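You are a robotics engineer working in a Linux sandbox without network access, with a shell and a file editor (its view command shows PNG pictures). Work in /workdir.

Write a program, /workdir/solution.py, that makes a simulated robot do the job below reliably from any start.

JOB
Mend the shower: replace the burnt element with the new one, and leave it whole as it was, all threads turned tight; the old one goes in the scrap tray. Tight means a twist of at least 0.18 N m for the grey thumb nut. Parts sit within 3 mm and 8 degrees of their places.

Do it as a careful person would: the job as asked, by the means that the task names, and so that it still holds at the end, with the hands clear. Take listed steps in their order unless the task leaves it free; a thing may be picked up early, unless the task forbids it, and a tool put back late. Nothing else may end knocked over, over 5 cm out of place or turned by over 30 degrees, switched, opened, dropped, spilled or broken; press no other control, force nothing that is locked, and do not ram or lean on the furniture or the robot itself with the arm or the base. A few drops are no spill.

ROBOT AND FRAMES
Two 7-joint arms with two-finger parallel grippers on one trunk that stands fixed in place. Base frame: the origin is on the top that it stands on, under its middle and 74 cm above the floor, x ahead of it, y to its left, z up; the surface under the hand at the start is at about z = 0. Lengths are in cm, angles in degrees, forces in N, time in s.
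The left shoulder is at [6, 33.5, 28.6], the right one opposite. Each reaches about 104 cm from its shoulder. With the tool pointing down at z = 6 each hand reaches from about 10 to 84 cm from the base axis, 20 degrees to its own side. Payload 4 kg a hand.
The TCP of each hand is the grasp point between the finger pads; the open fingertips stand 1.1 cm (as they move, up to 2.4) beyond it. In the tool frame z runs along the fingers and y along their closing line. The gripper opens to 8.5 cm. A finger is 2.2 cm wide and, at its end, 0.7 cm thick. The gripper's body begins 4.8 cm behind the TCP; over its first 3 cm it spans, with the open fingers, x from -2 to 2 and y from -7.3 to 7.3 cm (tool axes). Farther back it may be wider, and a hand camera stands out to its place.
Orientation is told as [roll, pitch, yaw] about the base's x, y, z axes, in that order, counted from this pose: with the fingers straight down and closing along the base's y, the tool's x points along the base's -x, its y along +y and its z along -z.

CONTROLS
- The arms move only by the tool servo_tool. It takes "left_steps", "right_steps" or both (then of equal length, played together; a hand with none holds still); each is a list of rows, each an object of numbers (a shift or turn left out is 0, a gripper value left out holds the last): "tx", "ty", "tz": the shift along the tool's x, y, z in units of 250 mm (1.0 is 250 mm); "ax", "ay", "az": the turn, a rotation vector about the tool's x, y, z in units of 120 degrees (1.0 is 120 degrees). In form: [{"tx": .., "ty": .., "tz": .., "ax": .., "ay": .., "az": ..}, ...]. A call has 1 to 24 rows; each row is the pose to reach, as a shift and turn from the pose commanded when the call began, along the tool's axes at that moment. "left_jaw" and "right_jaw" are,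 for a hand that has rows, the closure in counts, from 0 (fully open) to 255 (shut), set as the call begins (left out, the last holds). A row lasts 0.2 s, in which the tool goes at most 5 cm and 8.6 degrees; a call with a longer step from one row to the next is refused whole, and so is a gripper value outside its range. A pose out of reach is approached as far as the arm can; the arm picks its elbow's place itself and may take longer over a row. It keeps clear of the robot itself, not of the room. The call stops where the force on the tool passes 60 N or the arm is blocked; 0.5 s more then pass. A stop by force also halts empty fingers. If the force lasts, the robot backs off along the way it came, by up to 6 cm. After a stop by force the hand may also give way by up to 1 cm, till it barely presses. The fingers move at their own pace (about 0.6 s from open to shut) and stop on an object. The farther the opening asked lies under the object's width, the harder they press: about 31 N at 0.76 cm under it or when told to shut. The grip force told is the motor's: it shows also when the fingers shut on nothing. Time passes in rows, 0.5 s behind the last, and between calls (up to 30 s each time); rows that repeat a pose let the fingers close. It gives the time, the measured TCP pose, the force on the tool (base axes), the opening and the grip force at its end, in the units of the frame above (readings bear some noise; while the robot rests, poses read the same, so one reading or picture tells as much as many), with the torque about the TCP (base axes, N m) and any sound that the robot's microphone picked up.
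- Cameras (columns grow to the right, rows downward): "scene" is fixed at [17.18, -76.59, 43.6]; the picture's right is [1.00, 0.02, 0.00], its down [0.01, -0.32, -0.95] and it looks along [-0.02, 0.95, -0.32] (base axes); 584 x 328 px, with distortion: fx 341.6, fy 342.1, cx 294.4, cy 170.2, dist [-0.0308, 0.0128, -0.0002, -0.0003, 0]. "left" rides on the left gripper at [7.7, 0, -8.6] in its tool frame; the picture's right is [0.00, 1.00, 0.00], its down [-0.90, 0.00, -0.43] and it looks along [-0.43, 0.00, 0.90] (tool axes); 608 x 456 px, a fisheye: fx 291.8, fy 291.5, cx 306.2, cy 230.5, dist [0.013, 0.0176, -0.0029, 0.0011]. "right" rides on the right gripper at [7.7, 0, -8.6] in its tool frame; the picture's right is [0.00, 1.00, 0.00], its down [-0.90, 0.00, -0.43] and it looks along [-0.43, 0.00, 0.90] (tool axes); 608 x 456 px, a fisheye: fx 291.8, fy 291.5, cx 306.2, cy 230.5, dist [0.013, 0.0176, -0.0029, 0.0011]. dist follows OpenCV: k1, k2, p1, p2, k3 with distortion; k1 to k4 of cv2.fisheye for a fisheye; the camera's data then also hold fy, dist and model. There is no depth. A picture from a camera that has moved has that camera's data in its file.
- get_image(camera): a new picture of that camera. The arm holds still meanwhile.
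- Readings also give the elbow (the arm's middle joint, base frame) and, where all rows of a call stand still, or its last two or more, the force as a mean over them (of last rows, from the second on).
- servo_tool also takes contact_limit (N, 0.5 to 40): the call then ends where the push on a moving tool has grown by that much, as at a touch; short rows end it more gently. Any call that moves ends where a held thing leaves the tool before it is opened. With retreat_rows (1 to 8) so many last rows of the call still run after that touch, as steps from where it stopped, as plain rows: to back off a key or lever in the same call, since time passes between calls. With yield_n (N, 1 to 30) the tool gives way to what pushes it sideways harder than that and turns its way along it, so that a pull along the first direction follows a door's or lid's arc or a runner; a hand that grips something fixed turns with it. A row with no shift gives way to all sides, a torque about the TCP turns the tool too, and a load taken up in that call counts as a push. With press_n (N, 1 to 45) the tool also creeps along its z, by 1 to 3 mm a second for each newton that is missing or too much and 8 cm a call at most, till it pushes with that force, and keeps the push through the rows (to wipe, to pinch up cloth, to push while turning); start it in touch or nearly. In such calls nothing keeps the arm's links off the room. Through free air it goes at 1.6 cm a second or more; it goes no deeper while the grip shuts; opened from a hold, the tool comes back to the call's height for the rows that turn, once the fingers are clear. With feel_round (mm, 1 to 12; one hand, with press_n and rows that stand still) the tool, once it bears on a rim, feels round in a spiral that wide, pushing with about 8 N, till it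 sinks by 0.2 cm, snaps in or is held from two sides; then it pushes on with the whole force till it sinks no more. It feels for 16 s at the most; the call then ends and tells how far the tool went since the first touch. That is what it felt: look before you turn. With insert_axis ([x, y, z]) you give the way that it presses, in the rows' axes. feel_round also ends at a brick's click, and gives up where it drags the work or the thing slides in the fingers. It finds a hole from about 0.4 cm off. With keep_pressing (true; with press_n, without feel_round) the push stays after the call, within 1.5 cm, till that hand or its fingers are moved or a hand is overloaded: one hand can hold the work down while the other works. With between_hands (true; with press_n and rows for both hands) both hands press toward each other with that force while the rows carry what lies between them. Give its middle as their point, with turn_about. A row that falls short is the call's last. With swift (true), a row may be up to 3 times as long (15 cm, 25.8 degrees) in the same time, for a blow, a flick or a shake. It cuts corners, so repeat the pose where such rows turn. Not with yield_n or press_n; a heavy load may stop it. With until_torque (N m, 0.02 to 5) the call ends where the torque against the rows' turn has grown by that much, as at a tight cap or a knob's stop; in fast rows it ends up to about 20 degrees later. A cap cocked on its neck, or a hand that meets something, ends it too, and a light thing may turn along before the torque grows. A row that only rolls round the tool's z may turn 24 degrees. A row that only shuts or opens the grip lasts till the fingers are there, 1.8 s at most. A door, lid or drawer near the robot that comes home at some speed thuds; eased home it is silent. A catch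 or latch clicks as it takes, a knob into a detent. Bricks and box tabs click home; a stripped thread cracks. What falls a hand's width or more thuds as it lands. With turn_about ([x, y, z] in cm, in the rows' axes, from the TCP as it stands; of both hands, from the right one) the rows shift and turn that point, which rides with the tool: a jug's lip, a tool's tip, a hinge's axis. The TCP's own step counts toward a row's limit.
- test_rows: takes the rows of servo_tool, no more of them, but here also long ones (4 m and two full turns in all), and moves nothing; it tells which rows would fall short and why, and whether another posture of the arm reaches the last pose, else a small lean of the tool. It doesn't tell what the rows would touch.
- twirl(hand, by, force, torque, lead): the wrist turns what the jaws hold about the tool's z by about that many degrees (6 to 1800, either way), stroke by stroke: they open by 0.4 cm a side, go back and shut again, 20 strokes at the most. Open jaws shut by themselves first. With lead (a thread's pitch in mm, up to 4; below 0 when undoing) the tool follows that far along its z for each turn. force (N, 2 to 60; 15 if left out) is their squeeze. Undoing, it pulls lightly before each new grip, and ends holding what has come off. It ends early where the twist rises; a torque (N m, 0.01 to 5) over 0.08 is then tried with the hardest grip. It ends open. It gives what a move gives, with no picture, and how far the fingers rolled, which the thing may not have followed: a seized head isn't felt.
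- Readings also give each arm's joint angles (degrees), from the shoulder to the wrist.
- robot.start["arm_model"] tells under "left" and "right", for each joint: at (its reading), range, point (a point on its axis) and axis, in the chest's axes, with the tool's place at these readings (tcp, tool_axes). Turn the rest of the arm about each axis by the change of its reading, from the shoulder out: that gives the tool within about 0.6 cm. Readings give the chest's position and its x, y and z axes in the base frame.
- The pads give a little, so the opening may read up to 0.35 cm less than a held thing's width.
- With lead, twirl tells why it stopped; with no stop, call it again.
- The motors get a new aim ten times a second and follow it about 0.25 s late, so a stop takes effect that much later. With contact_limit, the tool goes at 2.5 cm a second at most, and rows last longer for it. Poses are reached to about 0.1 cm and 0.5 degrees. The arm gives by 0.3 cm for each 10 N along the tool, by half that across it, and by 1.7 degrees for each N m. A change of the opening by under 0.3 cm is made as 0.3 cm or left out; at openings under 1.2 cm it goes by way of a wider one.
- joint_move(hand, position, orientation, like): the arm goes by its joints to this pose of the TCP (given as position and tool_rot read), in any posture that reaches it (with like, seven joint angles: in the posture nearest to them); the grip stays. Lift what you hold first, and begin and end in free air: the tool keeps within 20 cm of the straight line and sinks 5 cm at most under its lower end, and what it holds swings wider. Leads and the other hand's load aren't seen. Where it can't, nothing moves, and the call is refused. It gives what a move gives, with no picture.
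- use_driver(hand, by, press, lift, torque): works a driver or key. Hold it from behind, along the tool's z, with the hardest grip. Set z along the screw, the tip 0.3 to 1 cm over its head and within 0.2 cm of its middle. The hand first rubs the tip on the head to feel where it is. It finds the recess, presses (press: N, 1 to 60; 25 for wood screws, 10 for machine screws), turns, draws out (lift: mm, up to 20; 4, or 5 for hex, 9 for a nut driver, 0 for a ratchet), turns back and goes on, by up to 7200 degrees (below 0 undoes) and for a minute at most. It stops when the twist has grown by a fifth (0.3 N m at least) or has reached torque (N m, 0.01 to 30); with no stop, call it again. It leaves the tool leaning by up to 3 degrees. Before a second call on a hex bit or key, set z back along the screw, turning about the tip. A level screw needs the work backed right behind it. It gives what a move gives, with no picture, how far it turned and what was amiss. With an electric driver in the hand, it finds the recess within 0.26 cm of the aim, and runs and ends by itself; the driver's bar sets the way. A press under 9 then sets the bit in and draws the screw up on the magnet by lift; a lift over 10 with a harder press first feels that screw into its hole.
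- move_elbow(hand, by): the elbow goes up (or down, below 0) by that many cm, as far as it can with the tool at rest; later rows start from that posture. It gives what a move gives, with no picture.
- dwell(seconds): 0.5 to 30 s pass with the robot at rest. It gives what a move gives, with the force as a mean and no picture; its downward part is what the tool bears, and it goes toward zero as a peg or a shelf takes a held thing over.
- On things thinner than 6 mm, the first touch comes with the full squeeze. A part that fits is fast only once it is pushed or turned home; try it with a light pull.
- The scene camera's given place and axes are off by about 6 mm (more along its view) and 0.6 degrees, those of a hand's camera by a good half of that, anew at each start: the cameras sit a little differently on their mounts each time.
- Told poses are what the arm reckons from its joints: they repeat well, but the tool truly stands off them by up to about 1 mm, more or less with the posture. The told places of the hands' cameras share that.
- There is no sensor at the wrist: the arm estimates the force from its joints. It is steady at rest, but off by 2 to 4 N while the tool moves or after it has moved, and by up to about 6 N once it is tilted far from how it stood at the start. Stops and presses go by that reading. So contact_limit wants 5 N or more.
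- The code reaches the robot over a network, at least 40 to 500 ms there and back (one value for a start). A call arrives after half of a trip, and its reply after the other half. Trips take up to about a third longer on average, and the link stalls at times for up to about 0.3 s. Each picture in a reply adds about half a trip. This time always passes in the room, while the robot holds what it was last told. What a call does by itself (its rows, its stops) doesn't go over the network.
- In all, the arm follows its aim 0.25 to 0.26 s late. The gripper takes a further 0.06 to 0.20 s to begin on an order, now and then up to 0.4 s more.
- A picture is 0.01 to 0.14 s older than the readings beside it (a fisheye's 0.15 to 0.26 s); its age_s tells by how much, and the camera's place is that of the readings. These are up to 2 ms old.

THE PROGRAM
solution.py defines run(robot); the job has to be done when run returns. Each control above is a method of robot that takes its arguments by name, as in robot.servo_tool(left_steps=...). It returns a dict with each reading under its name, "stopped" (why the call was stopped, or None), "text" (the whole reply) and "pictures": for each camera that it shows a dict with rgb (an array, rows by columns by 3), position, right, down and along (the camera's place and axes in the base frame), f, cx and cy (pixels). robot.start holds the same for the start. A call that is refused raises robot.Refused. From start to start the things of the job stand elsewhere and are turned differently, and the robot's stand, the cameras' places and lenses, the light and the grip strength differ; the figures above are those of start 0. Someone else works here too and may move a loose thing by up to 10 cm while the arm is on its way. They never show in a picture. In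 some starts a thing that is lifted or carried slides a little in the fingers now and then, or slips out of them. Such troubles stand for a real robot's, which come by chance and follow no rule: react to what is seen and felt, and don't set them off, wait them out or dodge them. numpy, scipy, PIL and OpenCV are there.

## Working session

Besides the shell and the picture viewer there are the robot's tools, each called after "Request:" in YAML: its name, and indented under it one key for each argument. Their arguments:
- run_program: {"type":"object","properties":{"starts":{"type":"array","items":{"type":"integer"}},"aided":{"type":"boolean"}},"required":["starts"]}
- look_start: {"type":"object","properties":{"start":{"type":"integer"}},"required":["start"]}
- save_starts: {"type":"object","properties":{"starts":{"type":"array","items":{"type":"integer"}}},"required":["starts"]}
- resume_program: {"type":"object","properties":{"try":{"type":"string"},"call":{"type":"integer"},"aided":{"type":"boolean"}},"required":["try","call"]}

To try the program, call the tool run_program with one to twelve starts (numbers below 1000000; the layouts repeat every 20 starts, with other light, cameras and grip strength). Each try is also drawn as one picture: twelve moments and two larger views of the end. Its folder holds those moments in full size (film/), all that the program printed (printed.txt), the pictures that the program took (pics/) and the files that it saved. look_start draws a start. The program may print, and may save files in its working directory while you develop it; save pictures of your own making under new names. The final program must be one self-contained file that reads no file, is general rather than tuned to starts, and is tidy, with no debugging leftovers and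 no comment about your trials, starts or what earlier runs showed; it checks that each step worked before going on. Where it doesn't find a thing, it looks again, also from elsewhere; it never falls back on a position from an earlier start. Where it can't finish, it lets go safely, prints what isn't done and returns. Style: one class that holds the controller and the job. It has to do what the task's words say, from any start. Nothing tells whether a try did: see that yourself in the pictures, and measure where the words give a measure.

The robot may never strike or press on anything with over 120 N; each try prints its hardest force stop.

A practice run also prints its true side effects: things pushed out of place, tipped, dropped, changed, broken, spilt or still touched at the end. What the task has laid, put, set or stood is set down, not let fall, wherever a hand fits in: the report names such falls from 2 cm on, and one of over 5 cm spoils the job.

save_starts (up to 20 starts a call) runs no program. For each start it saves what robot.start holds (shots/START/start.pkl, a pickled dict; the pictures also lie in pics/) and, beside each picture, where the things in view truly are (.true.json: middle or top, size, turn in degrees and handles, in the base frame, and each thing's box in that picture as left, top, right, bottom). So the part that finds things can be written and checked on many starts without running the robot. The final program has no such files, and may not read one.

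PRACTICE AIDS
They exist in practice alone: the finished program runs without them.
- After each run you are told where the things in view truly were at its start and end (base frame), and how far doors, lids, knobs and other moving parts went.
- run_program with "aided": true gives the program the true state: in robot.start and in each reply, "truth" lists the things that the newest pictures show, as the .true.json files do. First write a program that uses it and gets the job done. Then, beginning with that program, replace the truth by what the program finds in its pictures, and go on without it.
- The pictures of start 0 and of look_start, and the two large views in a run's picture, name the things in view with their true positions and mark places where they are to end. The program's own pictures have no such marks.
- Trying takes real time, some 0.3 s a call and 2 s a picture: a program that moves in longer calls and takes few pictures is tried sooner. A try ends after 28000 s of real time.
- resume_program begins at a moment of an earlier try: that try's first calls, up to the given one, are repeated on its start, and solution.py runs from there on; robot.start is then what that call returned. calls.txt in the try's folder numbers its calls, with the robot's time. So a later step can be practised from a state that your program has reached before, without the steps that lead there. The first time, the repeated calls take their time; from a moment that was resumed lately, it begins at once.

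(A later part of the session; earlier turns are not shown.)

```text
  558.3    ! servo_tool [21.47, 0.02, 18.98] [0.1, 0.0, -29.9] F [0.3, 0.8, 1.0] gap 3.29 J [44, 18, -26, 111, 10, 53, 75]  stopped in row 7 (right hand): the force on the tool changed by as much as was asked; the commanded pose now lies on the row's line, as far along as the tool got  ([21.5, 0.0, 17.3], 0, -105.0)
  558.3 sunk 0.44 [21.47, 0.02, 18.98] [0.1, 0.0, -29.9] F [0.3, 0.8, 1.0] gap 3.29 J [44, 18, -26, 111, 10, 53, 75]  stopped in row 7 (right hand): the force on the tool changed by as much as was asked; the commanded pose now lies on the row's line, as far along as the tool got  ([21.5, 0.0, 17.3], 0, -105.0)
  583.2 twirl [21.51, -0.0, 18.85] [0.1, -0.3, 149.9] F [0.1, 1.1, -0.3] gap 4.92 J [81, 16, 21, 112, -8, 53, -86]    ([21.5, 0.0, 17.2], 0, -105.0)
  647.1 twirl [21.48, 0.04, 18.55] [-0.3, -0.9, 149.8] F [0.1, 0.5, 0.6] gap 4.92 J [80, 16, 20, 113, -8, 52, -86]    ([21.5, 0.0, 16.9], 0, -105.0)
  711.9 twirl [21.49, -0.01, 18.32] [-0.2, -1.0, 150.8] F [-0.7, 0.6, -0.2] gap 4.92 J [79, 16, 20, 113, -8, 52, -85]    ([21.5, 0.0, 16.7], 0, -104.0)
  777.0    ! twirl [21.54, -0.04, 18.18] [-0.4, -1.2, 142.0] F [0.5, 0.8, -1.0] gap 4.92 J [100, 20, 47, 114, -20, 53, -81]  the twist at the wrist rose to the torque asked for  ([21.5, 0.0, 16.5], 0, -113.0)
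  777.0 twirl [21.54, -0.04, 18.18] [-0.4, -1.2, 142.0] F [0.5, 0.8, -1.0] gap 4.92 J [100, 20, 47, 114, -20, 53, -81]  the twist at the wrist rose to the torque asked for  ([21.5, 0.0, 16.5], 0, -113.0)
  789.8    ! twirl [21.53, -0.02, 18.16] [-0.2, -1.2, 135.5] F [1.5, -0.6, -0.1] gap 4.92 J [101, 20, 48, 114, -20, 53, -87]  the twist at the wrist rose to the torque asked for  ([21.5, 0.0, 16.5], 0, -121.0)
  789.8 tight [21.53, -0.02, 18.16] [-0.2, -1.2, 135.5] F [1.5, -0.6, -0.1] gap 4.92 J [101, 20, 48, 114, -20, 53, -87]  the twist at the wrist rose to the torque asked for  ([21.5, 0.0, 16.5], 0, -121.0)
  791.3 fitted [21.53, 0.04, 24.07] [-0.4, -1.2, 135.6] F [0.4, 0.2, -0.8] gap 4.92 J [104, 14, 50, 108, -14, 63, -93]    ([21.5, 0.0, 16.5], 0, -121.0)

start 7: the program ran to its end; ended at 733 s after 230 calls; force stops 0; side effects: none; picture: runs/015_start7/film.png
truly, at the start (base frame, cm): shower rose middle [21.5, 0.0, 12.4], turned -90.0 degrees; new element middle [9.2, -1.5, 2.2], turned -154.0 degrees; grey thumb nut middle [21.5, 0.0, 16.5], turned -90.0 degrees; scrap top [9.7, -13.7, 0.4], turned -76.0 degrees; leaflet middle [56.0, 2.5, 13.3], turned -103.0 degrees
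truly, at the end (base frame, cm): shower rose middle [21.5, 0.0, 12.4], turned -90.0 degrees; new element middle [21.5, 0.0, 10.0], turned 150.0 degrees; grey thumb nut middle [21.5, 0.0, 16.5], turned -120.0 degrees; burnt element middle [8.1, -14.2, 2.6], turned -124.0 degrees; scrap top [9.7, -13.7, 0.4], turned -76.0 degrees; scrap tray middle [9.7, -13.7, 1.5], turned -76.0 degrees; leaflet middle [56.0, 2.5, 13.3], turned -103.0 degrees
6, 21.33] [-0.2, -0.1, -29.8] F [0.2, 0.7, 0.6] gap 3.28 J [63, 14, -2, 109, 1, 57, 85]    
  518.9 over rod [21.48, 0.06, 21.33] [-0.2, -0.1, -29.8] F [0.2, 0.7, 0.6] gap 3.28 J [63, 14, -2, 109, 1, 57, 85]    ([21.4, 0.0, 19.8], 0, -105.0)
      in hand: centre [ 0.04 -0.09  1.53] change [ 0.05 -0.09 -0.08] tilt 0
  521.2 aim [21.52, 0.03, 20.11] [-0.3, 0.3, -29.8] F [0.1, 0.6, -1.0] gap 3.28 J [65, 15, 1, 110, -1, 55, 86]    ([21.4, 0.0, 18.6], 0, -105.0)
  523.5    ! servo_tool [21.58, 0.02, 18.85] [-0.3, 0.3, -29.8] F [-0.9, 1.5, 1.4] gap 3.28 J [65, 16, 0, 111, 0, 53, 86]  stopped in row 8 (right hand): the force on the tool changed by as much as was asked; the commanded pose now lies on the row's line, as far along as the tool got  ([21.5, 0.0, 17.3], 0, -105.0)
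  523.5 sunk 0.51 [21.58, 0.02, 18.85] [-0.3, 0.3, -29.8] F [-0.9, 1.5, 1.4] gap 3.28 J [65, 16, 0, 111, 0, 53, 86]  stopped in row 8 (right hand): the force on the tool changed by as much as was asked; the commanded pose now lies on the row's line, as far along as the tool got  ([21.5, 0.0, 17.3], 0, -105.0)
  547.6 twirl [21.54, 0.08, 18.67] [0.4, -0.3, 150.2] F [0.6, 0.4, -0.7] gap 4.88 J [80, 17, 20, 112, -7, 53, -86]    ([21.5, 0.0, 17.2], 0, -105.0)
  611.1 twirl [21.55, 0.06, 18.47] [1.5, -0.7, 150.3] F [-0.7, 0.8, 0.7] gap 4.92 J [78, 18, 18, 111, -8, 54, -86]    ([21.5, 0.0, 16.9], 0, -105.0)
  674.2 twirl [21.58, 0.1, 18.17] [2.1, -0.9, 150.4] F [1.8, -1.0, -0.1] gap 4.92 J [77, 18, 17, 111, -8, 54, -86]    ([21.5, 0.0, 16.7], 0, -105.0)
  717.2    ! twirl [21.55, 0.05, 18.01] [0.1, -2.5, -157.6] F [2.0, -0.4, 1.1] gap 5.0 J [70, 18, 9, 111, -5, 54, -36]  the twist at the wrist rose to the torque asked for  ([21.5, 0.0, 16.5], 0, -113.0)
  717.2 twirl [21.55, 0.05, 18.01] [0.1, -2.5, -157.6] F [2.0, -0.4, 1.1] gap 5.0 J [70, 18, 9, 111, -5, 54, -36]  the twist at the wrist rose to the torque asked for  ([21.5, 0.0, 16.5], 0, -113.0)
  729.8    ! twirl [21.54, 0.04, 17.99] [0.1, -2.5, -164.0] F [2.3, -0.6, 0.4] gap 4.92 J [71, 18, 10, 111, -6, 53, -42]  the twist at the wrist rose to the torque asked for  ([21.5, 0.0, 16.5], 0, -120.0)
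  729.8 tight [21.54, 0.04, 17.99] [0.1, -2.5, -164.0] F [2.3, -0.6, 0.4] gap 4.92 J [71, 18, 10, 111, -6, 53, -42]  the twist at the wrist rose to the torque asked for  ([21.5, 0.0, 16.5], 0, -120.0)
  731.0 fitted [21.52, 0.02, 24.06] [0.0, -2.4, -164.0] F [2.0, -1.3, -0.4] gap 4.92 J [71, 13, 10, 105, -4, 64, -44]    ([21.5, 0.0, 16.5], 0, -120.0)

start 8: the program ran to its end; ended at 375 s after 75 calls; force stops 0; side effects: none; picture: runs/015_start8/film.png
truly, at the start (base frame, cm): shower rose middle [21.5, 5.0, 12.4], turned -90.0 degrees; new element middle [6.1, 15.3, 2.2], turned 99.0 degrees; grey thumb nut middle [21.5, 5.0, 16.5], turned -90.0 degrees; scrap top [11.0, -14.1, 0.4], turned -60.0 degrees; leaflet middle [50.6, 1.5, 13.3], turned -110.0 degrees; scrap tray middle [11.0, -14.1, 1.5], turned -60.0 degrees
truly, at the end (base frame, cm): shower rose middle [21.5, 5.0, 12.4], turned -100.0 degrees; new element middle [6.1, 15.3, 2.2], turned 99.0 degrees; grey thumb nut middle [24.0, 24.6, 1.0], turned 180.0 degrees; scrap top [11.0, -14.1, 0.4], turned -60.0 degrees; leaflet middle [50.6, 1.5, 13.3], turned -110.0 degrees; scrap tray middle [11.0, -14.1, 1.5], turned -60.0 degrees
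ght hand): the force on the tool changed by as much as was asked; the commanded pose now lies on the row's line, as far along as the tool got  ([24.0, 24.6, 1.0], 3, 180.0)
  337.9 down [24.0, 24.55, 2.86] [-0.1, 1.2, -105.3] F [1.0, -0.7, 1.9] gap 3.28 J [60, 58, -26, 71, 27, 55, -16]  stopped in row 7 (right hand): the force on the tool changed by as much as was asked; the commanded pose now lies on the row's line, as far along as the tool got  ([24.0, 24.6, 1.0], 3, 180.0)
  341.5 parked [24.01, 24.52, 11.92] [-0.1, 1.3, -105.3] F [0.2, 0.6, -0.3] gap 5.2 J [59, 52, -28, 67, 24, 66, -13]    ([24.0, 24.6, 1.0], 0, 180.0)
  348.0 travelled z 23 [21.55, 4.96, 24.02] [0.1, -0.3, -112.1] F [0.4, 0.2, 0.6] gap 4.88 J [43, 22, -34, 97, 13, 66, -13]    
  359.9 closed [21.45, 4.99, 16.82] [0.3, -0.1, -112.6] F [3.1, 1.5, 1.1] gap 3.16 J [45, 27, -32, 105, 17, 54, -17]    ([21.5, 5.0, 12.4], 0, -90.0)
  359.9 gripped on rod [21.45, 4.99, 16.82] [0.3, -0.1, -112.6] F [3.1, 1.5, 1.1] gap 3.16 J [45, 27, -32, 105, 17, 54, -17]    ([21.5, 5.0, 12.4], 0, -90.0)
      in hand: centre [0.04 0.02 4.42] change [-0.    0.   -0.05] tilt 0
  364.6    ! servo_tool [21.46, 4.97, 25.88] [0.0, -0.3, -112.6] F [1.1, 0.5, 0.2] gap 0.0 J [43, 20, -34, 95, 12, 69, -12]  stopped in row 6 (right hand): the held thing left the tool; the commanded pose is now the measured one  ([21.5, 5.0, 12.4], 0, -100.0)
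  364.6 stopped [21.46, 4.97, 25.88] [0.0, -0.3, -112.6] F [1.1, 0.5, 0.2] gap 0.0 J [43, 20, -34, 95, 12, 69, -12]  stopped in row 6 (right hand): the held thing left the tool; the commanded pose is now the measured one  ([21.5, 5.0, 12.4], 0, -100.0)
{'shower rose': {'name': 'shower rose', 'centre': [21.5, 5.0, 12.4], 'size': [12.6, 12.6, 6.3], 'yaw': -100.0, 'tilt': 0, 'foot_top_z': [9.3, 15.6]}, 'new element': {'name': 'new element', 'centre': [6.1, 15.3, 2.2], 'size': [3.8, 3.8, 4.4], 'yaw': 99.0, 'tilt': 0, 'foot_top_z': [0.0, 4.4]}, 'grey thumb nut': {'name': 'grey thumb nut', 'centre': [24.0, 24.6, 1.0], 'size': [3.4, 3.4, 1.9], 'yaw': 180.0, 'tilt': 0, 'foot_top_z': [0.0, 1.9]}, 'scrap': {'name': 'scrap', 'top': [11.0, -14.1, 0.4], 'size': [12.4, 9.4], 'yaw': -60.0}, 'leaflet': {'name': 'leaflet', 'centre': [50.6, 1.5, 13.3], 'size': [42.0, 19.3, 26.5], 'yaw': -110.0, 'tilt': 0, 'foot_top_z': [0.0, 26.5]}, 'scrap tray': {'name': 'scrap tray', 'centre': [11.0, -14.1, 1.5], 'size': [13.0, 10.0, 3.0], 'yaw': -60.0, 'tilt': 0, 'foot_top_z': [0.0, 3.0]}}
FAILED lost shower rose

start 11: the program ran to its end; ended at 758 s after 224 calls; force stops 0; side effects: none; picture: runs/015_start11/film.png
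truly, at the start (base frame, cm): shower rose middle [16.5, -10.0, 12.4], turned -90.0 degrees; new element middle [22.8, 7.2, 2.2], turned -132.0 degrees; grey thumb nut middle [16.5, -10.0, 16.5], turned -90.0 degrees; scrap top [20.0, -32.1, 0.4], turned -100.0 degrees; leaflet middle [50.7, -14.2, 13.3], turned -85.0 degrees; scrap tray middle [20.0, -32.1, 1.5], turned -100.0 degrees
truly, at the end (base frame, cm): shower rose middle [16.5, -10.0, 12.4], turned -90.0 degrees; new element middle [16.5, -10.0, 10.0], turned -90.0 degrees; grey thumb nut middle [16.5, -10.0, 16.5], turned 61.0 degrees; burnt element middle [17.9, -31.8, 2.6], turned -168.0 degrees; scrap top [20.0, -32.1, 0.4], turned -100.0 degrees; scrap tray middle [20.0, -32.1, 1.5], turned -100.0 degrees; leaflet middle [50.7, -14.2, 13.3], turned -85.0 degrees
30, 125, -1, 55, 91]    
  531.6 over rod [16.47, -10.0, 21.54] [-0.1, 0.1, -29.9] F [0.0, 0.9, -0.9] gap 3.28 J [-70, -1, -130, 125, -1, 55, 91]    ([16.6, -10.0, 19.8], 1, 75.0)
      in hand: centre [-0.12  0.07  1.74] change [-0.07  0.02  0.04] tilt 1
  537.4 aim [16.47, -10.05, 20.19] [0.0, 0.2, -29.9] F [-0.6, -1.0, 0.0] gap 3.28 J [-70, -3, -129, 126, -3, 52, 93]    ([16.6, -10.1, 18.5], 0, 75.0)
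  539.5    ! servo_tool [16.41, -9.96, 18.97] [0.0, 0.3, -29.9] F [-2.2, 1.0, -0.2] gap 3.28 J [-71, -5, -128, 128, -5, 49, 96]  stopped in row 7 (right hand): the force on the tool changed by as much as was asked; the commanded pose now lies on the row's line, as far along as the tool got  ([16.5, -10.0, 17.3], 0, 75.0)
  539.5 sunk 0.48 [16.41, -9.96, 18.97] [0.0, 0.3, -29.9] F [-2.2, 1.0, -0.2] gap 3.28 J [-71, -5, -128, 128, -5, 49, 96]  stopped in row 7 (right hand): the force on the tool changed by as much as was asked; the commanded pose now lies on the row's line, as far along as the tool got  ([16.5, -10.0, 17.3], 0, 75.0)
  564.0 twirl [16.52, -10.07, 18.87] [-0.5, -0.9, 149.8] F [0.9, -0.1, 1.2] gap 4.88 J [-47, -35, -76, 128, -38, 67, -39]    ([16.5, -10.0, 17.2], 0, 75.0)
  628.1 twirl [16.5, -10.01, 18.74] [-0.4, -0.7, 149.5] F [0.3, 0.1, -1.2] gap 4.88 J [-50, -42, -72, 128, -42, 73, -32]    ([16.5, -10.0, 16.9], 0, 74.0)
  691.5 twirl [16.49, -10.07, 18.58] [-1.3, -0.8, 149.6] F [-0.9, -1.0, -0.2] gap 4.92 J [-50, -43, -71, 129, -44, 73, -30]    ([16.5, -10.0, 16.7], 0, 74.0)
  741.2    ! twirl [16.47, -10.04, 18.47] [0.7, 1.0, -36.4] F [-0.8, -0.8, -0.1] gap 4.88 J [-55, -8, -109, 129, -12, 48, 97]  the twist at the wrist rose to the torque asked for  ([16.5, -10.0, 16.5], 0, 67.0)
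  741.2 twirl [16.47, -10.04, 18.47] [0.7, 1.0, -36.4] F [-0.8, -0.8, -0.1] gap 4.88 J [-55, -8, -109, 129, -12, 48, 97]  the twist at the wrist rose to the torque asked for  ([16.5, -10.0, 16.5], 0, 67.0)
  753.8    ! twirl [16.45, -10.02, 18.46] [0.5, 0.9, -42.8] F [-0.4, 0.3, -0.2] gap 4.88 J [-54, -9, -107, 129, -13, 49, 92]  the twist at the wrist rose to the torque asked for  ([16.5, -10.0, 16.5], 0, 61.0)
  753.8 tight [16.45, -10.02, 18.46] [0.5, 0.9, -42.8] F [-0.4, 0.3, -0.2] gap 4.88 J [-54, -9, -107, 129, -13, 49, 92]  the twist at the wrist rose to the torque asked for  ([16.5, -10.0, 16.5], 0, 61.0)
  755.3 fitted [16.56, -10.01, 23.99] [0.5, 0.9, -42.9] F [0.1, -0.3, -1.6] gap 4.88 J [-44, 5, -109, 122, 5, 59, 69]    ([16.5, -10.0, 16.5], 0, 61.0)

start 12: the program ran to its end; ended at 773 s after 250 calls; force stops 0; side effects: none; picture: runs/015_start12/film.png
truly, at the start (base frame, cm): shower rose middle [21.5, 5.0, 12.4], turned -90.0 degrees; new element middle [6.4, 18.8, 2.2], turned 118.0 degrees; grey thumb nut middle [21.5, 5.0, 16.5], turned -90.0 degrees; scrap top [16.2, -19.1, 0.4], turned -103.0 degrees; leaflet middle [49.7, 2.6, 13.3], turned -107.0 degrees; scrap tray middle [16.2, -19.1, 1.5], turned -103.0 degrees
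truly, at the end (base frame, cm): shower rose middle [21.5, 5.0, 12.4], turned -90.0 degrees; new element middle [21.5, 5.0, 10.0], turned 30.0 degrees; grey thumb nut middle [21.5, 5.0, 16.5], turned -120.0 degrees; burnt element middle [15.9, -19.3, 2.6], turned -141.0 degrees; scrap top [16.2, -19.1, 0.4], turned -103.0 degrees; leaflet middle [49.7, 2.6, 13.3], turned -107.0 degrees; scrap tray middle [16.2, -19.1, 1.5], turned -103.0 degrees
sunk 0.14 [21.48, 5.02, 19.29] [0.0, 0.6, -30.4] F [-0.8, -0.2, 1.4] gap 3.29 J [31, 31, -54, 102, 28, 61, 55]  stopped in row 6 (right hand): the force on the tool changed by as much as was asked; the commanded pose now lies on the row's line, as far along as the tool got  ([21.4, 5.0, 17.6], 0, -105.0)
  536.7 aim [21.49, 4.95, 20.2] [0.4, 0.4, -30.0] F [-1.9, 1.3, -0.2] gap 3.29 J [30, 30, -54, 102, 27, 62, 56]    ([21.4, 5.0, 18.5], 1, -105.0)
  538.7    ! servo_tool [21.55, 4.97, 18.99] [0.2, 0.4, -30.0] F [0.5, 1.7, 0.1] gap 3.29 J [31, 31, -54, 103, 28, 61, 55]  stopped in row 7 (right hand): the force on the tool changed by as much as was asked; the commanded pose now lies on the row's line, as far along as the tool got  ([21.5, 5.0, 17.3], 0, -105.0)
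  538.7 sunk 0.44 [21.55, 4.97, 18.99] [0.2, 0.4, -30.0] F [0.5, 1.7, 0.1] gap 3.29 J [31, 31, -54, 103, 28, 61, 55]  stopped in row 7 (right hand): the force on the tool changed by as much as was asked; the commanded pose now lies on the row's line, as far along as the tool got  ([21.5, 5.0, 17.3], 0, -105.0)
  562.5 twirl [21.51, 4.97, 18.85] [-0.7, -0.3, 150.3] F [-0.1, -1.2, -0.7] gap 4.88 J [76, 21, 11, 105, -5, 54, -92]    ([21.5, 5.0, 17.2], 0, -105.0)
  625.6 twirl [21.49, 4.96, 18.68] [-0.7, -0.5, 150.4] F [-0.6, 0.9, -0.4] gap 4.88 J [77, 21, 13, 105, -6, 54, -91]    ([21.5, 5.0, 16.9], 0, -105.0)
  689.6 twirl [21.52, 4.96, 18.6] [0.3, -0.4, 34.0] F [-0.8, 0.8, -0.3] gap 4.88 J [114, 35, 71, 106, -37, 66, -176]    ([21.5, 5.0, 16.8], 0, -161.0)
  757.5    ! twirl [21.52, 4.9, 18.4] [-1.1, -0.2, 143.0] F [0.1, 0.5, -0.4] gap 4.88 J [80, 21, 16, 106, -7, 53, -97]  the twist at the wrist rose to the torque asked for  ([21.5, 5.0, 16.5], 0, -112.0)
  757.5 twirl [21.52, 4.9, 18.4] [-1.1, -0.2, 143.0] F [0.1, 0.5, -0.4] gap 4.88 J [80, 21, 16, 106, -7, 53, -97]  the twist at the wrist rose to the torque asked for  ([21.5, 5.0, 16.5], 0, -112.0)
  770.1    ! twirl [21.5, 4.92, 18.4] [-0.9, -0.1, 136.0] F [-0.9, 0.2, -1.3] gap 4.88 J [81, 21, 18, 106, -8, 54, -104]  the twist at the wrist rose to the torque asked for  ([21.5, 5.0, 16.5], 0, -120.0)
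  770.1 tight [21.5, 4.92, 18.4] [-0.9, -0.1, 136.0] F [-0.9, 0.2, -1.3] gap 4.88 J [81, 21, 18, 106, -8, 54, -104]  the twist at the wrist rose to the torque asked for  ([21.5, 5.0, 16.5], 0, -120.0)
  771.3 fitted [21.53, 5.01, 24.06] [-1.0, -0.1, 136.0] F [-1.5, -0.1, -0.6] gap 4.88 J [82, 17, 18, 100, -6, 63, -106]    ([21.5, 5.0, 16.5], 0, -120.0)

start 13: the program ran to its end; ended at 757 s after 231 calls; force stops 0; side effects: none; picture: runs/015_start13/film.png
truly, at the start (base frame, cm): shower rose middle [26.5, 10.0, 12.4], turned -90.0 degrees; new element middle [14.0, 22.2, 2.2], turned 154.0 degrees; grey thumb nut middle [26.5, 10.0, 16.5], turned -90.0 degrees; scrap top [28.2, -14.7, 0.4], turned -113.0 degrees; leaflet middle [56.1, 6.6, 13.3], turned -97.0 degrees; scrap tray middle [28.2, -14.7, 1.5], turned -113.0 degrees
truly, at the end (base frame, cm): shower rose middle [26.5, 10.0, 12.4], turned -84.0 degrees; new element middle [26.5, 10.0, 10.0], turned -91.0 degrees; grey thumb nut middle [26.5, 10.0, 16.5], turned -119.0 degrees; burnt element middle [28.3, -14.7, 2.6], turned -154.0 degrees; scrap top [28.2, -14.7, 0.4], turned -113.0 degrees; leaflet middle [56.1, 6.6, 13.3], turned -97.0 degrees; scrap tray middle [28.2, -14.7, 1.5], turned -113.0 degrees
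.1, -31.2] F [-0.8, 0.9, -1.0] gap 3.29 J [37, 35, -45, 87, 25, 69, 63]    
  546.2 over rod [26.53, 9.97, 21.37] [-0.3, 0.1, -31.2] F [-0.8, 0.9, -1.0] gap 3.29 J [37, 35, -45, 87, 25, 69, 63]    ([26.5, 10.0, 19.8], 0, -106.0)
      in hand: centre [0.04 0.02 1.57] change [ 0.04  0.03 -0.06] tilt 0
  548.8 aim [26.52, 9.98, 20.14] [0.2, 0.4, -31.2] F [-1.0, 1.5, -3.3] gap 3.29 J [37, 35, -44, 89, 26, 66, 62]    ([26.5, 10.0, 18.5], 0, -106.0)
  551.1    ! servo_tool [26.48, 10.01, 18.89] [0.1, 0.4, -31.2] F [-0.1, 1.7, -2.2] gap 3.29 J [37, 36, -44, 90, 26, 65, 62]  stopped in row 8 (right hand): the force on the tool changed by as much as was asked; the commanded pose now lies on the row's line, as far along as the tool got  ([26.5, 10.0, 17.3], 0, -106.0)
  551.1 sunk 0.49 [26.48, 10.01, 18.89] [0.1, 0.4, -31.2] F [-0.1, 1.7, -2.2] gap 3.29 J [37, 36, -44, 90, 26, 65, 62]  stopped in row 8 (right hand): the force on the tool changed by as much as was asked; the commanded pose now lies on the row's line, as far along as the tool got  ([26.5, 10.0, 17.3], 0, -106.0)
  574.6 twirl [26.51, 9.98, 18.74] [-0.2, -0.3, 148.3] F [-1.0, -0.8, -2.0] gap 4.87 J [70, 29, 9, 91, -5, 60, -91]    ([26.5, 10.0, 17.2], 0, -106.0)
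  636.2 twirl [26.49, 9.99, 18.61] [-0.1, -0.7, 148.2] F [0.2, 0.0, 0.0] gap 4.87 J [72, 29, 12, 92, -8, 60, -89]    ([26.5, 10.0, 16.9], 0, -107.0)
  697.9 twirl [26.54, 9.98, 18.36] [-0.3, -0.3, 147.5] F [0.5, 1.2, -1.9] gap 4.87 J [72, 29, 13, 92, -8, 59, -90]    ([26.5, 10.0, 16.7], 0, -108.0)
  740.4    ! twirl [26.5, 9.97, 18.29] [-0.4, 0.0, -158.1] F [-1.8, -0.6, -1.5] gap 4.87 J [63, 29, -2, 92, 0, 59, -43]  the twist at the wrist rose to the torque asked for  ([26.5, 10.0, 16.5], 0, -113.0)
  740.4 twirl [26.5, 9.97, 18.29] [-0.4, 0.0, -158.1] F [-1.8, -0.6, -1.5] gap 4.87 J [63, 29, -2, 92, 0, 59, -43]  the twist at the wrist rose to the torque asked for  ([26.5, 10.0, 16.5], 0, -113.0)
  752.9    ! twirl [26.49, 9.97, 18.29] [-0.4, 0.0, -163.2] F [-0.7, -0.1, -1.6] gap 4.87 J [64, 29, 0, 92, 0, 59, -47]  the twist at the wrist rose to the torque asked for  ([26.5, 10.0, 16.5], 0, -119.0)
  752.9 tight [26.49, 9.97, 18.29] [-0.4, 0.0, -163.2] F [-0.7, -0.1, -1.6] gap 4.87 J [64, 29, 0, 92, 0, 59, -47]  the twist at the wrist rose to the torque asked for  ([26.5, 10.0, 16.5], 0, -119.0)
  754.2 fitted [26.48, 9.98, 24.07] [-0.5, 0.1, -163.2] F [-0.9, -0.1, -1.1] gap 4.87 J [64, 26, 0, 86, 0, 68, -48]    ([26.5, 10.0, 16.5], 0, -119.0)

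start 16: the program ran to its end; ended at 352 s after 72 calls; force stops 0; side effects: none; picture: runs/015_start16/film.png
truly, at the start (base frame, cm): shower rose middle [21.5, 5.0, 12.4], turned -90.0 degrees; new element middle [31.9, 15.9, 2.2], turned 131.0 degrees; grey thumb nut middle [21.5, 5.0, 16.5], turned -90.0 degrees; scrap top [11.4, -17.8, 0.4], turned -98.0 degrees; leaflet middle [59.4, 3.7, 13.3], turned -87.0 degrees
truly, at the end (base frame, cm): shower rose middle [21.5, 5.0, 12.4], turned -100.0 degrees; new element middle [31.9, 15.9, 2.2], turned 131.0 degrees; grey thumb nut middle [28.4, -14.7, 1.0], turned 135.0 degrees; scrap top [11.4, -17.8, 0.4], turned -98.0 degrees; scrap tray middle [11.4, -17.8, 1.5], turned -98.0 degrees
 6 (right hand): the force on the tool changed by as much as was asked; the commanded pose now lies on the row's line, as far along as the tool got  ([28.4, -14.7, 1.0], 1, 134.0)
  321.7 down [28.49, -14.58, 2.58] [-0.4, -0.2, -150.6] F [1.7, -3.1, 2.7] gap 3.26 J [38, 32, -1, 136, 1, 12, -10]  stopped in row 6 (right hand): the force on the tool changed by as much as was asked; the commanded pose now lies on the row's line, as far along as the tool got  ([28.4, -14.7, 1.0], 1, 134.0)
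  324.9 parked [28.43, -14.61, 11.64] [-0.4, -0.1, -150.1] F [0.6, 0.6, 2.8] gap 5.2 J [37, 16, -2, 130, 1, 33, -10]    ([28.4, -14.7, 1.0], 0, 135.0)
  331.5 travelled z 23 [21.58, 4.99, 23.96] [-0.2, 0.1, -112.4] F [2.1, -1.0, 0.9] gap 4.9 J [54, 19, -18, 98, 6, 64, -6]    
  338.4 closed [21.48, 4.97, 16.74] [0.0, 0.0, -112.2] F [1.6, -0.9, 1.9] gap 3.16 J [55, 24, -17, 105, 9, 52, -9]    ([21.5, 5.0, 12.4], 0, -90.0)
  338.4 gripped on rod [21.48, 4.97, 16.74] [0.0, 0.0, -112.2] F [1.6, -0.9, 1.9] gap 3.16 J [55, 24, -17, 105, 9, 52, -9]    ([21.5, 5.0, 12.4], 0, -90.0)
      in hand: centre [0.04 0.01 4.34] change [0.   0.   0.05] tilt 0
  342.8    ! servo_tool [21.47, 4.92, 25.76] [0.0, 0.1, -112.3] F [0.4, -1.3, 1.5] gap 0.0 J [54, 18, -19, 96, 6, 67, -6]  stopped in row 6 (right hand): the held thing left the tool; the commanded pose is now the measured one  ([21.5, 5.0, 12.4], 0, -100.0)
  342.8 stopped [21.47, 4.92, 25.76] [0.0, 0.1, -112.3] F [0.4, -1.3, 1.5] gap 0.0 J [54, 18, -19, 96, 6, 67, -6]  stopped in row 6 (right hand): the held thing left the tool; the commanded pose is now the measured one  ([21.5, 5.0, 12.4], 0, -100.0)
{'shower rose': {'name': 'shower rose', 'centre': [21.5, 5.0, 12.4], 'size': [12.6, 12.6, 6.3], 'yaw': -100.0, 'tilt': 0, 'foot_top_z': [9.3, 15.6]}, 'new element': {'name': 'new element', 'centre': [31.9, 15.9, 2.2], 'size': [3.8, 3.8, 4.4], 'yaw': 131.0, 'tilt': 0, 'foot_top_z': [0.0, 4.4]}, 'grey thumb nut': {'name': 'grey thumb nut', 'centre': [28.4, -14.7, 1.0], 'size': [3.4, 3.4, 1.9], 'yaw': 135.0, 'tilt': 0, 'foot_top_z': [0.0, 1.9]}, 'scrap': {'name': 'scrap', 'top': [11.4, -17.8, 0.4], 'size': [12.4, 9.4], 'yaw': -98.0}, 'leaflet': {'name': 'leaflet', 'centre': [59.4, 3.7, 13.3], 'size': [42.0, 19.3, 26.5], 'yaw': -87.0, 'tilt':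 0, 'foot_top_z': [0.0, 26.5]}, 'scrap tray': {'name': 'scrap tray', 'centre': [11.4, -17.8, 1.5], 'size': [13.0, 10.0, 3.0], 'yaw': -98.0, 'tilt': 0, 'foot_top_z': [0.0, 3.0]}}
FAILED lost shower rose

start 17: the program ran to its end; ended at 704 s after 224 calls; force stops 0; side effects: none; picture: runs/015_start17/film.png
truly, at the start (base frame, cm): shower rose middle [26.5, 10.0, 12.4], turned -90.0 degrees; new element middle [30.9, 31.9, 2.2], turned 90.0 degrees; grey thumb nut middle [26.5, 10.0, 16.5], turned -90.0 degrees; scrap top [24.6, -10.7, 0.4], turned -62.0 degrees; leaflet middle [47.3, 6.7, 13.3], turned -86.0 degrees; scrap tray middle [24.6, -10.7, 1.5], turned -62.0 degrees
truly, at the end (base frame, cm): shower rose middle [26.5, 10.0, 12.4], turned -90.0 degrees; new element middle [26.5, 10.0, 10.0], turned 31.0 degrees; grey thumb nut middle [26.5, 10.0, 16.5], turned -122.0 degrees; burnt element middle [24.6, -10.7, 2.6], turned -109.0 degrees; scrap top [24.6, -10.7, 0.4], turned -62.0 degrees; leaflet middle [47.3, 6.7, 13.3], turned -86.0 degrees; scrap tray middle [24.6, -10.7, 1.5], turned -62.0 degrees
21.41] [-0.2, 0.1, -29.7] F [0.9, 0.6, 0.0] gap 3.33 J [40, 33, -38, 87, 21, 68, 68]    
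  497.3 over rod [26.51, 9.98, 21.41] [-0.2, 0.1, -29.7] F [0.9, 0.6, 0.0] gap 3.33 J [40, 33, -38, 87, 21, 68, 68]    ([26.5, 10.0, 19.8], 0, -102.0)
      in hand: centre [0.02 0.02 1.61] change [-0.   -0.03 -0.05] tilt 0
  499.3 aim [26.51, 9.95, 20.04] [-0.2, 0.1, -29.7] F [0.2, 1.3, 0.0] gap 3.33 J [41, 34, -38, 88, 22, 66, 67]    ([26.5, 10.0, 18.4], 0, -102.0)
  501.4    ! servo_tool [26.53, 10.01, 18.91] [-0.2, 0.1, -29.7] F [1.1, 1.7, 3.0] gap 3.33 J [41, 34, -38, 90, 22, 64, 67]  stopped in row 7 (right hand): the force on the tool changed by as much as was asked; the commanded pose now lies on the row's line, as far along as the tool got  ([26.5, 10.0, 17.3], 0, -102.0)
  501.4 sunk 0.50 [26.53, 10.01, 18.91] [-0.2, 0.1, -29.7] F [1.1, 1.7, 3.0] gap 3.33 J [41, 34, -38, 90, 22, 64, 67]  stopped in row 7 (right hand): the force on the tool changed by as much as was asked; the commanded pose now lies on the row's line, as far along as the tool got  ([26.5, 10.0, 17.3], 0, -102.0)
  524.4 twirl [26.43, 10.06, 18.79] [0.3, -0.3, 150.0] F [0.9, 2.0, 0.6] gap 4.87 J [70, 29, 9, 91, -5, 61, -90]    ([26.5, 10.0, 17.2], 0, -103.0)
  584.5 twirl [26.61, 9.93, 18.66] [0.9, -1.1, 150.0] F [0.9, 0.5, -0.3] gap 4.87 J [69, 30, 8, 90, -6, 61, -89]    ([26.5, 10.0, 16.9], 0, -104.0)
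  645.9 twirl [26.48, 10.03, 18.43] [0.5, -1.6, 149.2] F [-0.1, 0.8, 0.5] gap 4.87 J [69, 29, 9, 91, -7, 60, -89]    ([26.5, 10.0, 16.7], 0, -106.0)
  687.7    ! twirl [26.49, 10.0, 18.4] [-1.0, -1.4, -152.5] F [1.1, 0.4, -1.0] gap 4.87 J [59, 30, -7, 90, 2, 60, -38]  the twist at the wrist rose to the torque asked for  ([26.5, 10.0, 16.5], 0, -108.0)
  687.7 twirl [26.49, 10.0, 18.4] [-1.0, -1.4, -152.5] F [1.1, 0.4, -1.0] gap 4.87 J [59, 30, -7, 90, 2, 60, -38]  the twist at the wrist rose to the torque asked for  ([26.5, 10.0, 16.5], 0, -108.0)
  700.8    ! twirl [26.47, 10.0, 18.4] [-0.7, -1.4, -165.4] F [1.7, -0.1, -0.6] gap 4.87 J [61, 30, -4, 91, 1, 60, -50]  the twist at the wrist rose to the torque asked for  ([26.5, 10.0, 16.5], 0, -122.0)
  700.8 tight [26.47, 10.0, 18.4] [-0.7, -1.4, -165.4] F [1.7, -0.1, -0.6] gap 4.87 J [61, 30, -4, 91, 1, 60, -50]  the twist at the wrist rose to the torque asked for  ([26.5, 10.0, 16.5], 0, -122.0)
  702.1 fitted [26.48, 9.98, 24.1] [-0.8, -1.3, -165.4] F [1.0, 0.1, -0.6] gap 4.87 J [61, 26, -4, 85, 0, 69, -50]    ([26.5, 10.0, 16.5], 0, -122.0)

start 18: the program ran to its end; ended at 508 s after 200 calls; force stops 0; side effects: none; picture: runs/015_start18/film.png
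truly, at the start (base frame, cm): shower rose middle [21.5, 10.0, 12.4], turned -90.0 degrees; new element middle [12.2, 24.1, 2.2], turned 127.0 degrees; grey thumb nut middle [21.5, 10.0, 16.5], turned -90.0 degrees; scrap top [28.4, -14.7, 0.4], turned -91.0 degrees; leaflet middle [49.5, 0.4, 13.3], turned -98.0 degrees; scrap tray middle [28.4, -14.7, 1.5], turned -91.0 degrees
truly, at the end (base frame, cm): shower rose middle [21.5, 10.0, 12.4], turned -89.0 degrees; new element middle [21.5, 10.0, 10.0], turned -98.0 degrees; grey thumb nut middle [34.5, -32.5, 1.0], turned -180.0 degrees; burnt element middle [28.3, -14.6, 2.6], turned 5.0 degrees; scrap top [28.4, -14.7, 0.4], turned -91.0 degrees; leaflet middle [49.5, 0.4, 13.3], turned -98.0 degrees; scrap tray middle [28.4, -14.7, 1.5], turned -91.0 degrees
 F [-0.8, -1.1, 1.4] gap 5.4 J [79, 32, 14, 100, -9, 49, 14]  stopped in row 8 (right hand): the force on the tool changed by as much as was asked; the commanded pose now lies on the row's line, as far along as the tool got  ([21.5, 10.0, 10.5], 0, -90.0)
  471.4 fitted [21.5, 9.99, 24.02] [0.0, 0.1, -105.0] F [-0.4, -1.3, -0.2] gap 7.2 J [80, 23, 14, 90, -6, 67, 10]    ([21.5, 10.0, 10.5], 0, -90.0)
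   best ['-4.99 room 5.8 yaw 180 lean 0', '-4.93 room 5.8 yaw 165 lean 0', '-4.92 room 6.2 yaw -165 lean 0']
  479.7 travelled z 31 [49.62, -33.88, 19.47] [0.1, 0.0, 179.9] F [-0.1, -1.2, 0.8] gap 4.99 J [29, 28, 44, 99, -22, 62, 22]    
  485.3 closed [49.59, -33.98, 7.43] [0.0, 0.0, 179.9] F [-1.1, -0.4, 0.9] gap 3.12 J [23, 39, 36, 108, -32, 44, 31]    ([49.6, -34.0, 3.2], 0, -169.0)
  485.3 gripped [49.59, -33.98, 7.43] [0.0, 0.0, 179.9] F [-1.1, -0.4, 0.9] gap 3.12 J [23, 39, 36, 108, -32, 44, 31]    ([49.6, -34.0, 3.2], 0, -169.0)
      in hand: centre [0.01 0.02 4.23] change [ 0.    0.   -0.05] tilt 0
  494.3 travelled z 37 [21.55, 9.91, 26.21] [-0.1, -0.1, -101.0] F [0.1, -0.7, 0.1] gap 3.12 J [79, 22, 14, 87, -6, 71, 14]    
  494.3 over rod [21.55, 9.91, 26.21] [-0.1, -0.1, -101.0] F [0.1, -0.7, 0.1] gap 3.12 J [79, 22, 14, 87, -6, 71, 14]    ([21.5, 10.0, 22.0], 0, -90.0)
      in hand: centre [ 0.09 -0.06  4.21] change [ 0.08 -0.08 -0.07] tilt 0
  500.5 aim [21.55, 10.01, 20.31] [0.0, 0.0, -101.0] F [0.5, -1.6, -0.3] gap 3.12 J [78, 26, 12, 94, -6, 61, 15]    ([21.5, 10.1, 16.0], 0, -90.0)
  502.9 sunk 1.42 [21.48, 9.98, 18.11] [0.0, 0.0, -101.0] F [0.2, -1.9, 0.9] gap 3.12 J [79, 27, 14, 96, -7, 58, 16]    ([21.4, 10.0, 13.8], 0, -90.0)
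  504.6    ! servo_tool [21.51, 9.98, 16.69] [0.0, 0.0, -101.0] F [0.0, -0.1, 1.2] gap 3.12 J [79, 28, 13, 97, -8, 56, 16]  stopped in row 5 (right hand): the force on the tool changed by as much as was asked; the commanded pose now lies on the row's line, as far along as the tool got  ([21.5, 10.0, 12.4], 0, -89.0)
  504.6 seat [21.51, 9.98, 16.69] [0.0, 0.0, -101.0] F [0.0, -0.1, 1.2] gap 3.12 J [79, 28, 13, 97, -8, 56, 16]  stopped in row 5 (right hand): the force on the tool changed by as much as was asked; the commanded pose now lies on the row's line, as far along as the tool got  ([21.5, 10.0, 12.4], 0, -89.0)
  507.5 fitted [21.47, 9.98, 23.96] [0.0, 0.2, -100.9] F [-0.9, 0.4, -1.9] gap 5.04 J [79, 23, 13, 90, -6, 67, 14]    ([21.5, 10.0, 12.4], 0, -89.0)
   best []
FAILED no option list index out of range
```

```bash
cd /workdir; ls -la --time-style=full-iso runs/015_start*/printed.txt
```

```text
-rw-r--r-- 1 agent agent 16924 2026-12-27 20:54:49.325523712 +0000 runs/015_start1/printed.txt
-rw-r--r-- 1 agent agent 21366 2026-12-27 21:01:40.215135081 +0000 runs/015_start11/printed.txt
-rw-r--r-- 1 agent agent 24022 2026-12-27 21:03:47.389546406 +0000 runs/015_start12/printed.txt
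-rw-r--r-- 1 agent agent 20083 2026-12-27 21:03:13.937544995 +0000 runs/015_start13/printed.txt
-rw-r--r-- 1 agent agent  5575 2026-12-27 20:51:12.193148705 +0000 runs/015_start16/printed.txt
-rw-r--r-- 1 agent agent 19949 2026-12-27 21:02:00.673541905 +0000 runs/015_start17/printed.txt
-rw-r--r-- 1 agent agent 16918 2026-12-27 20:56:06.958703098 +0000 runs/015_start18/printed.txt
-rw-r--r-- 1 agent agent  5599 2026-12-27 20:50:00.926543132 +0000 runs/015_start2/printed.txt
-rw-r--r-- 1 agent agent 19847 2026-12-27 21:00:59.485048089 +0000 runs/015_start3/printed.txt
-rw-r--r-- 1 agent agent 20122 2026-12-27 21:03:06.233144376 +0000 runs/015_start4/printed.txt
-rw-r--r-- 1 agent agent 20735 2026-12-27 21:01:28.955105648 +0000 runs/015_start7/printed.txt
-rw-r--r-- 1 agent agent  5567 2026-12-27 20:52:39.086582926 +0000 runs/015_start8/printed.txt
```

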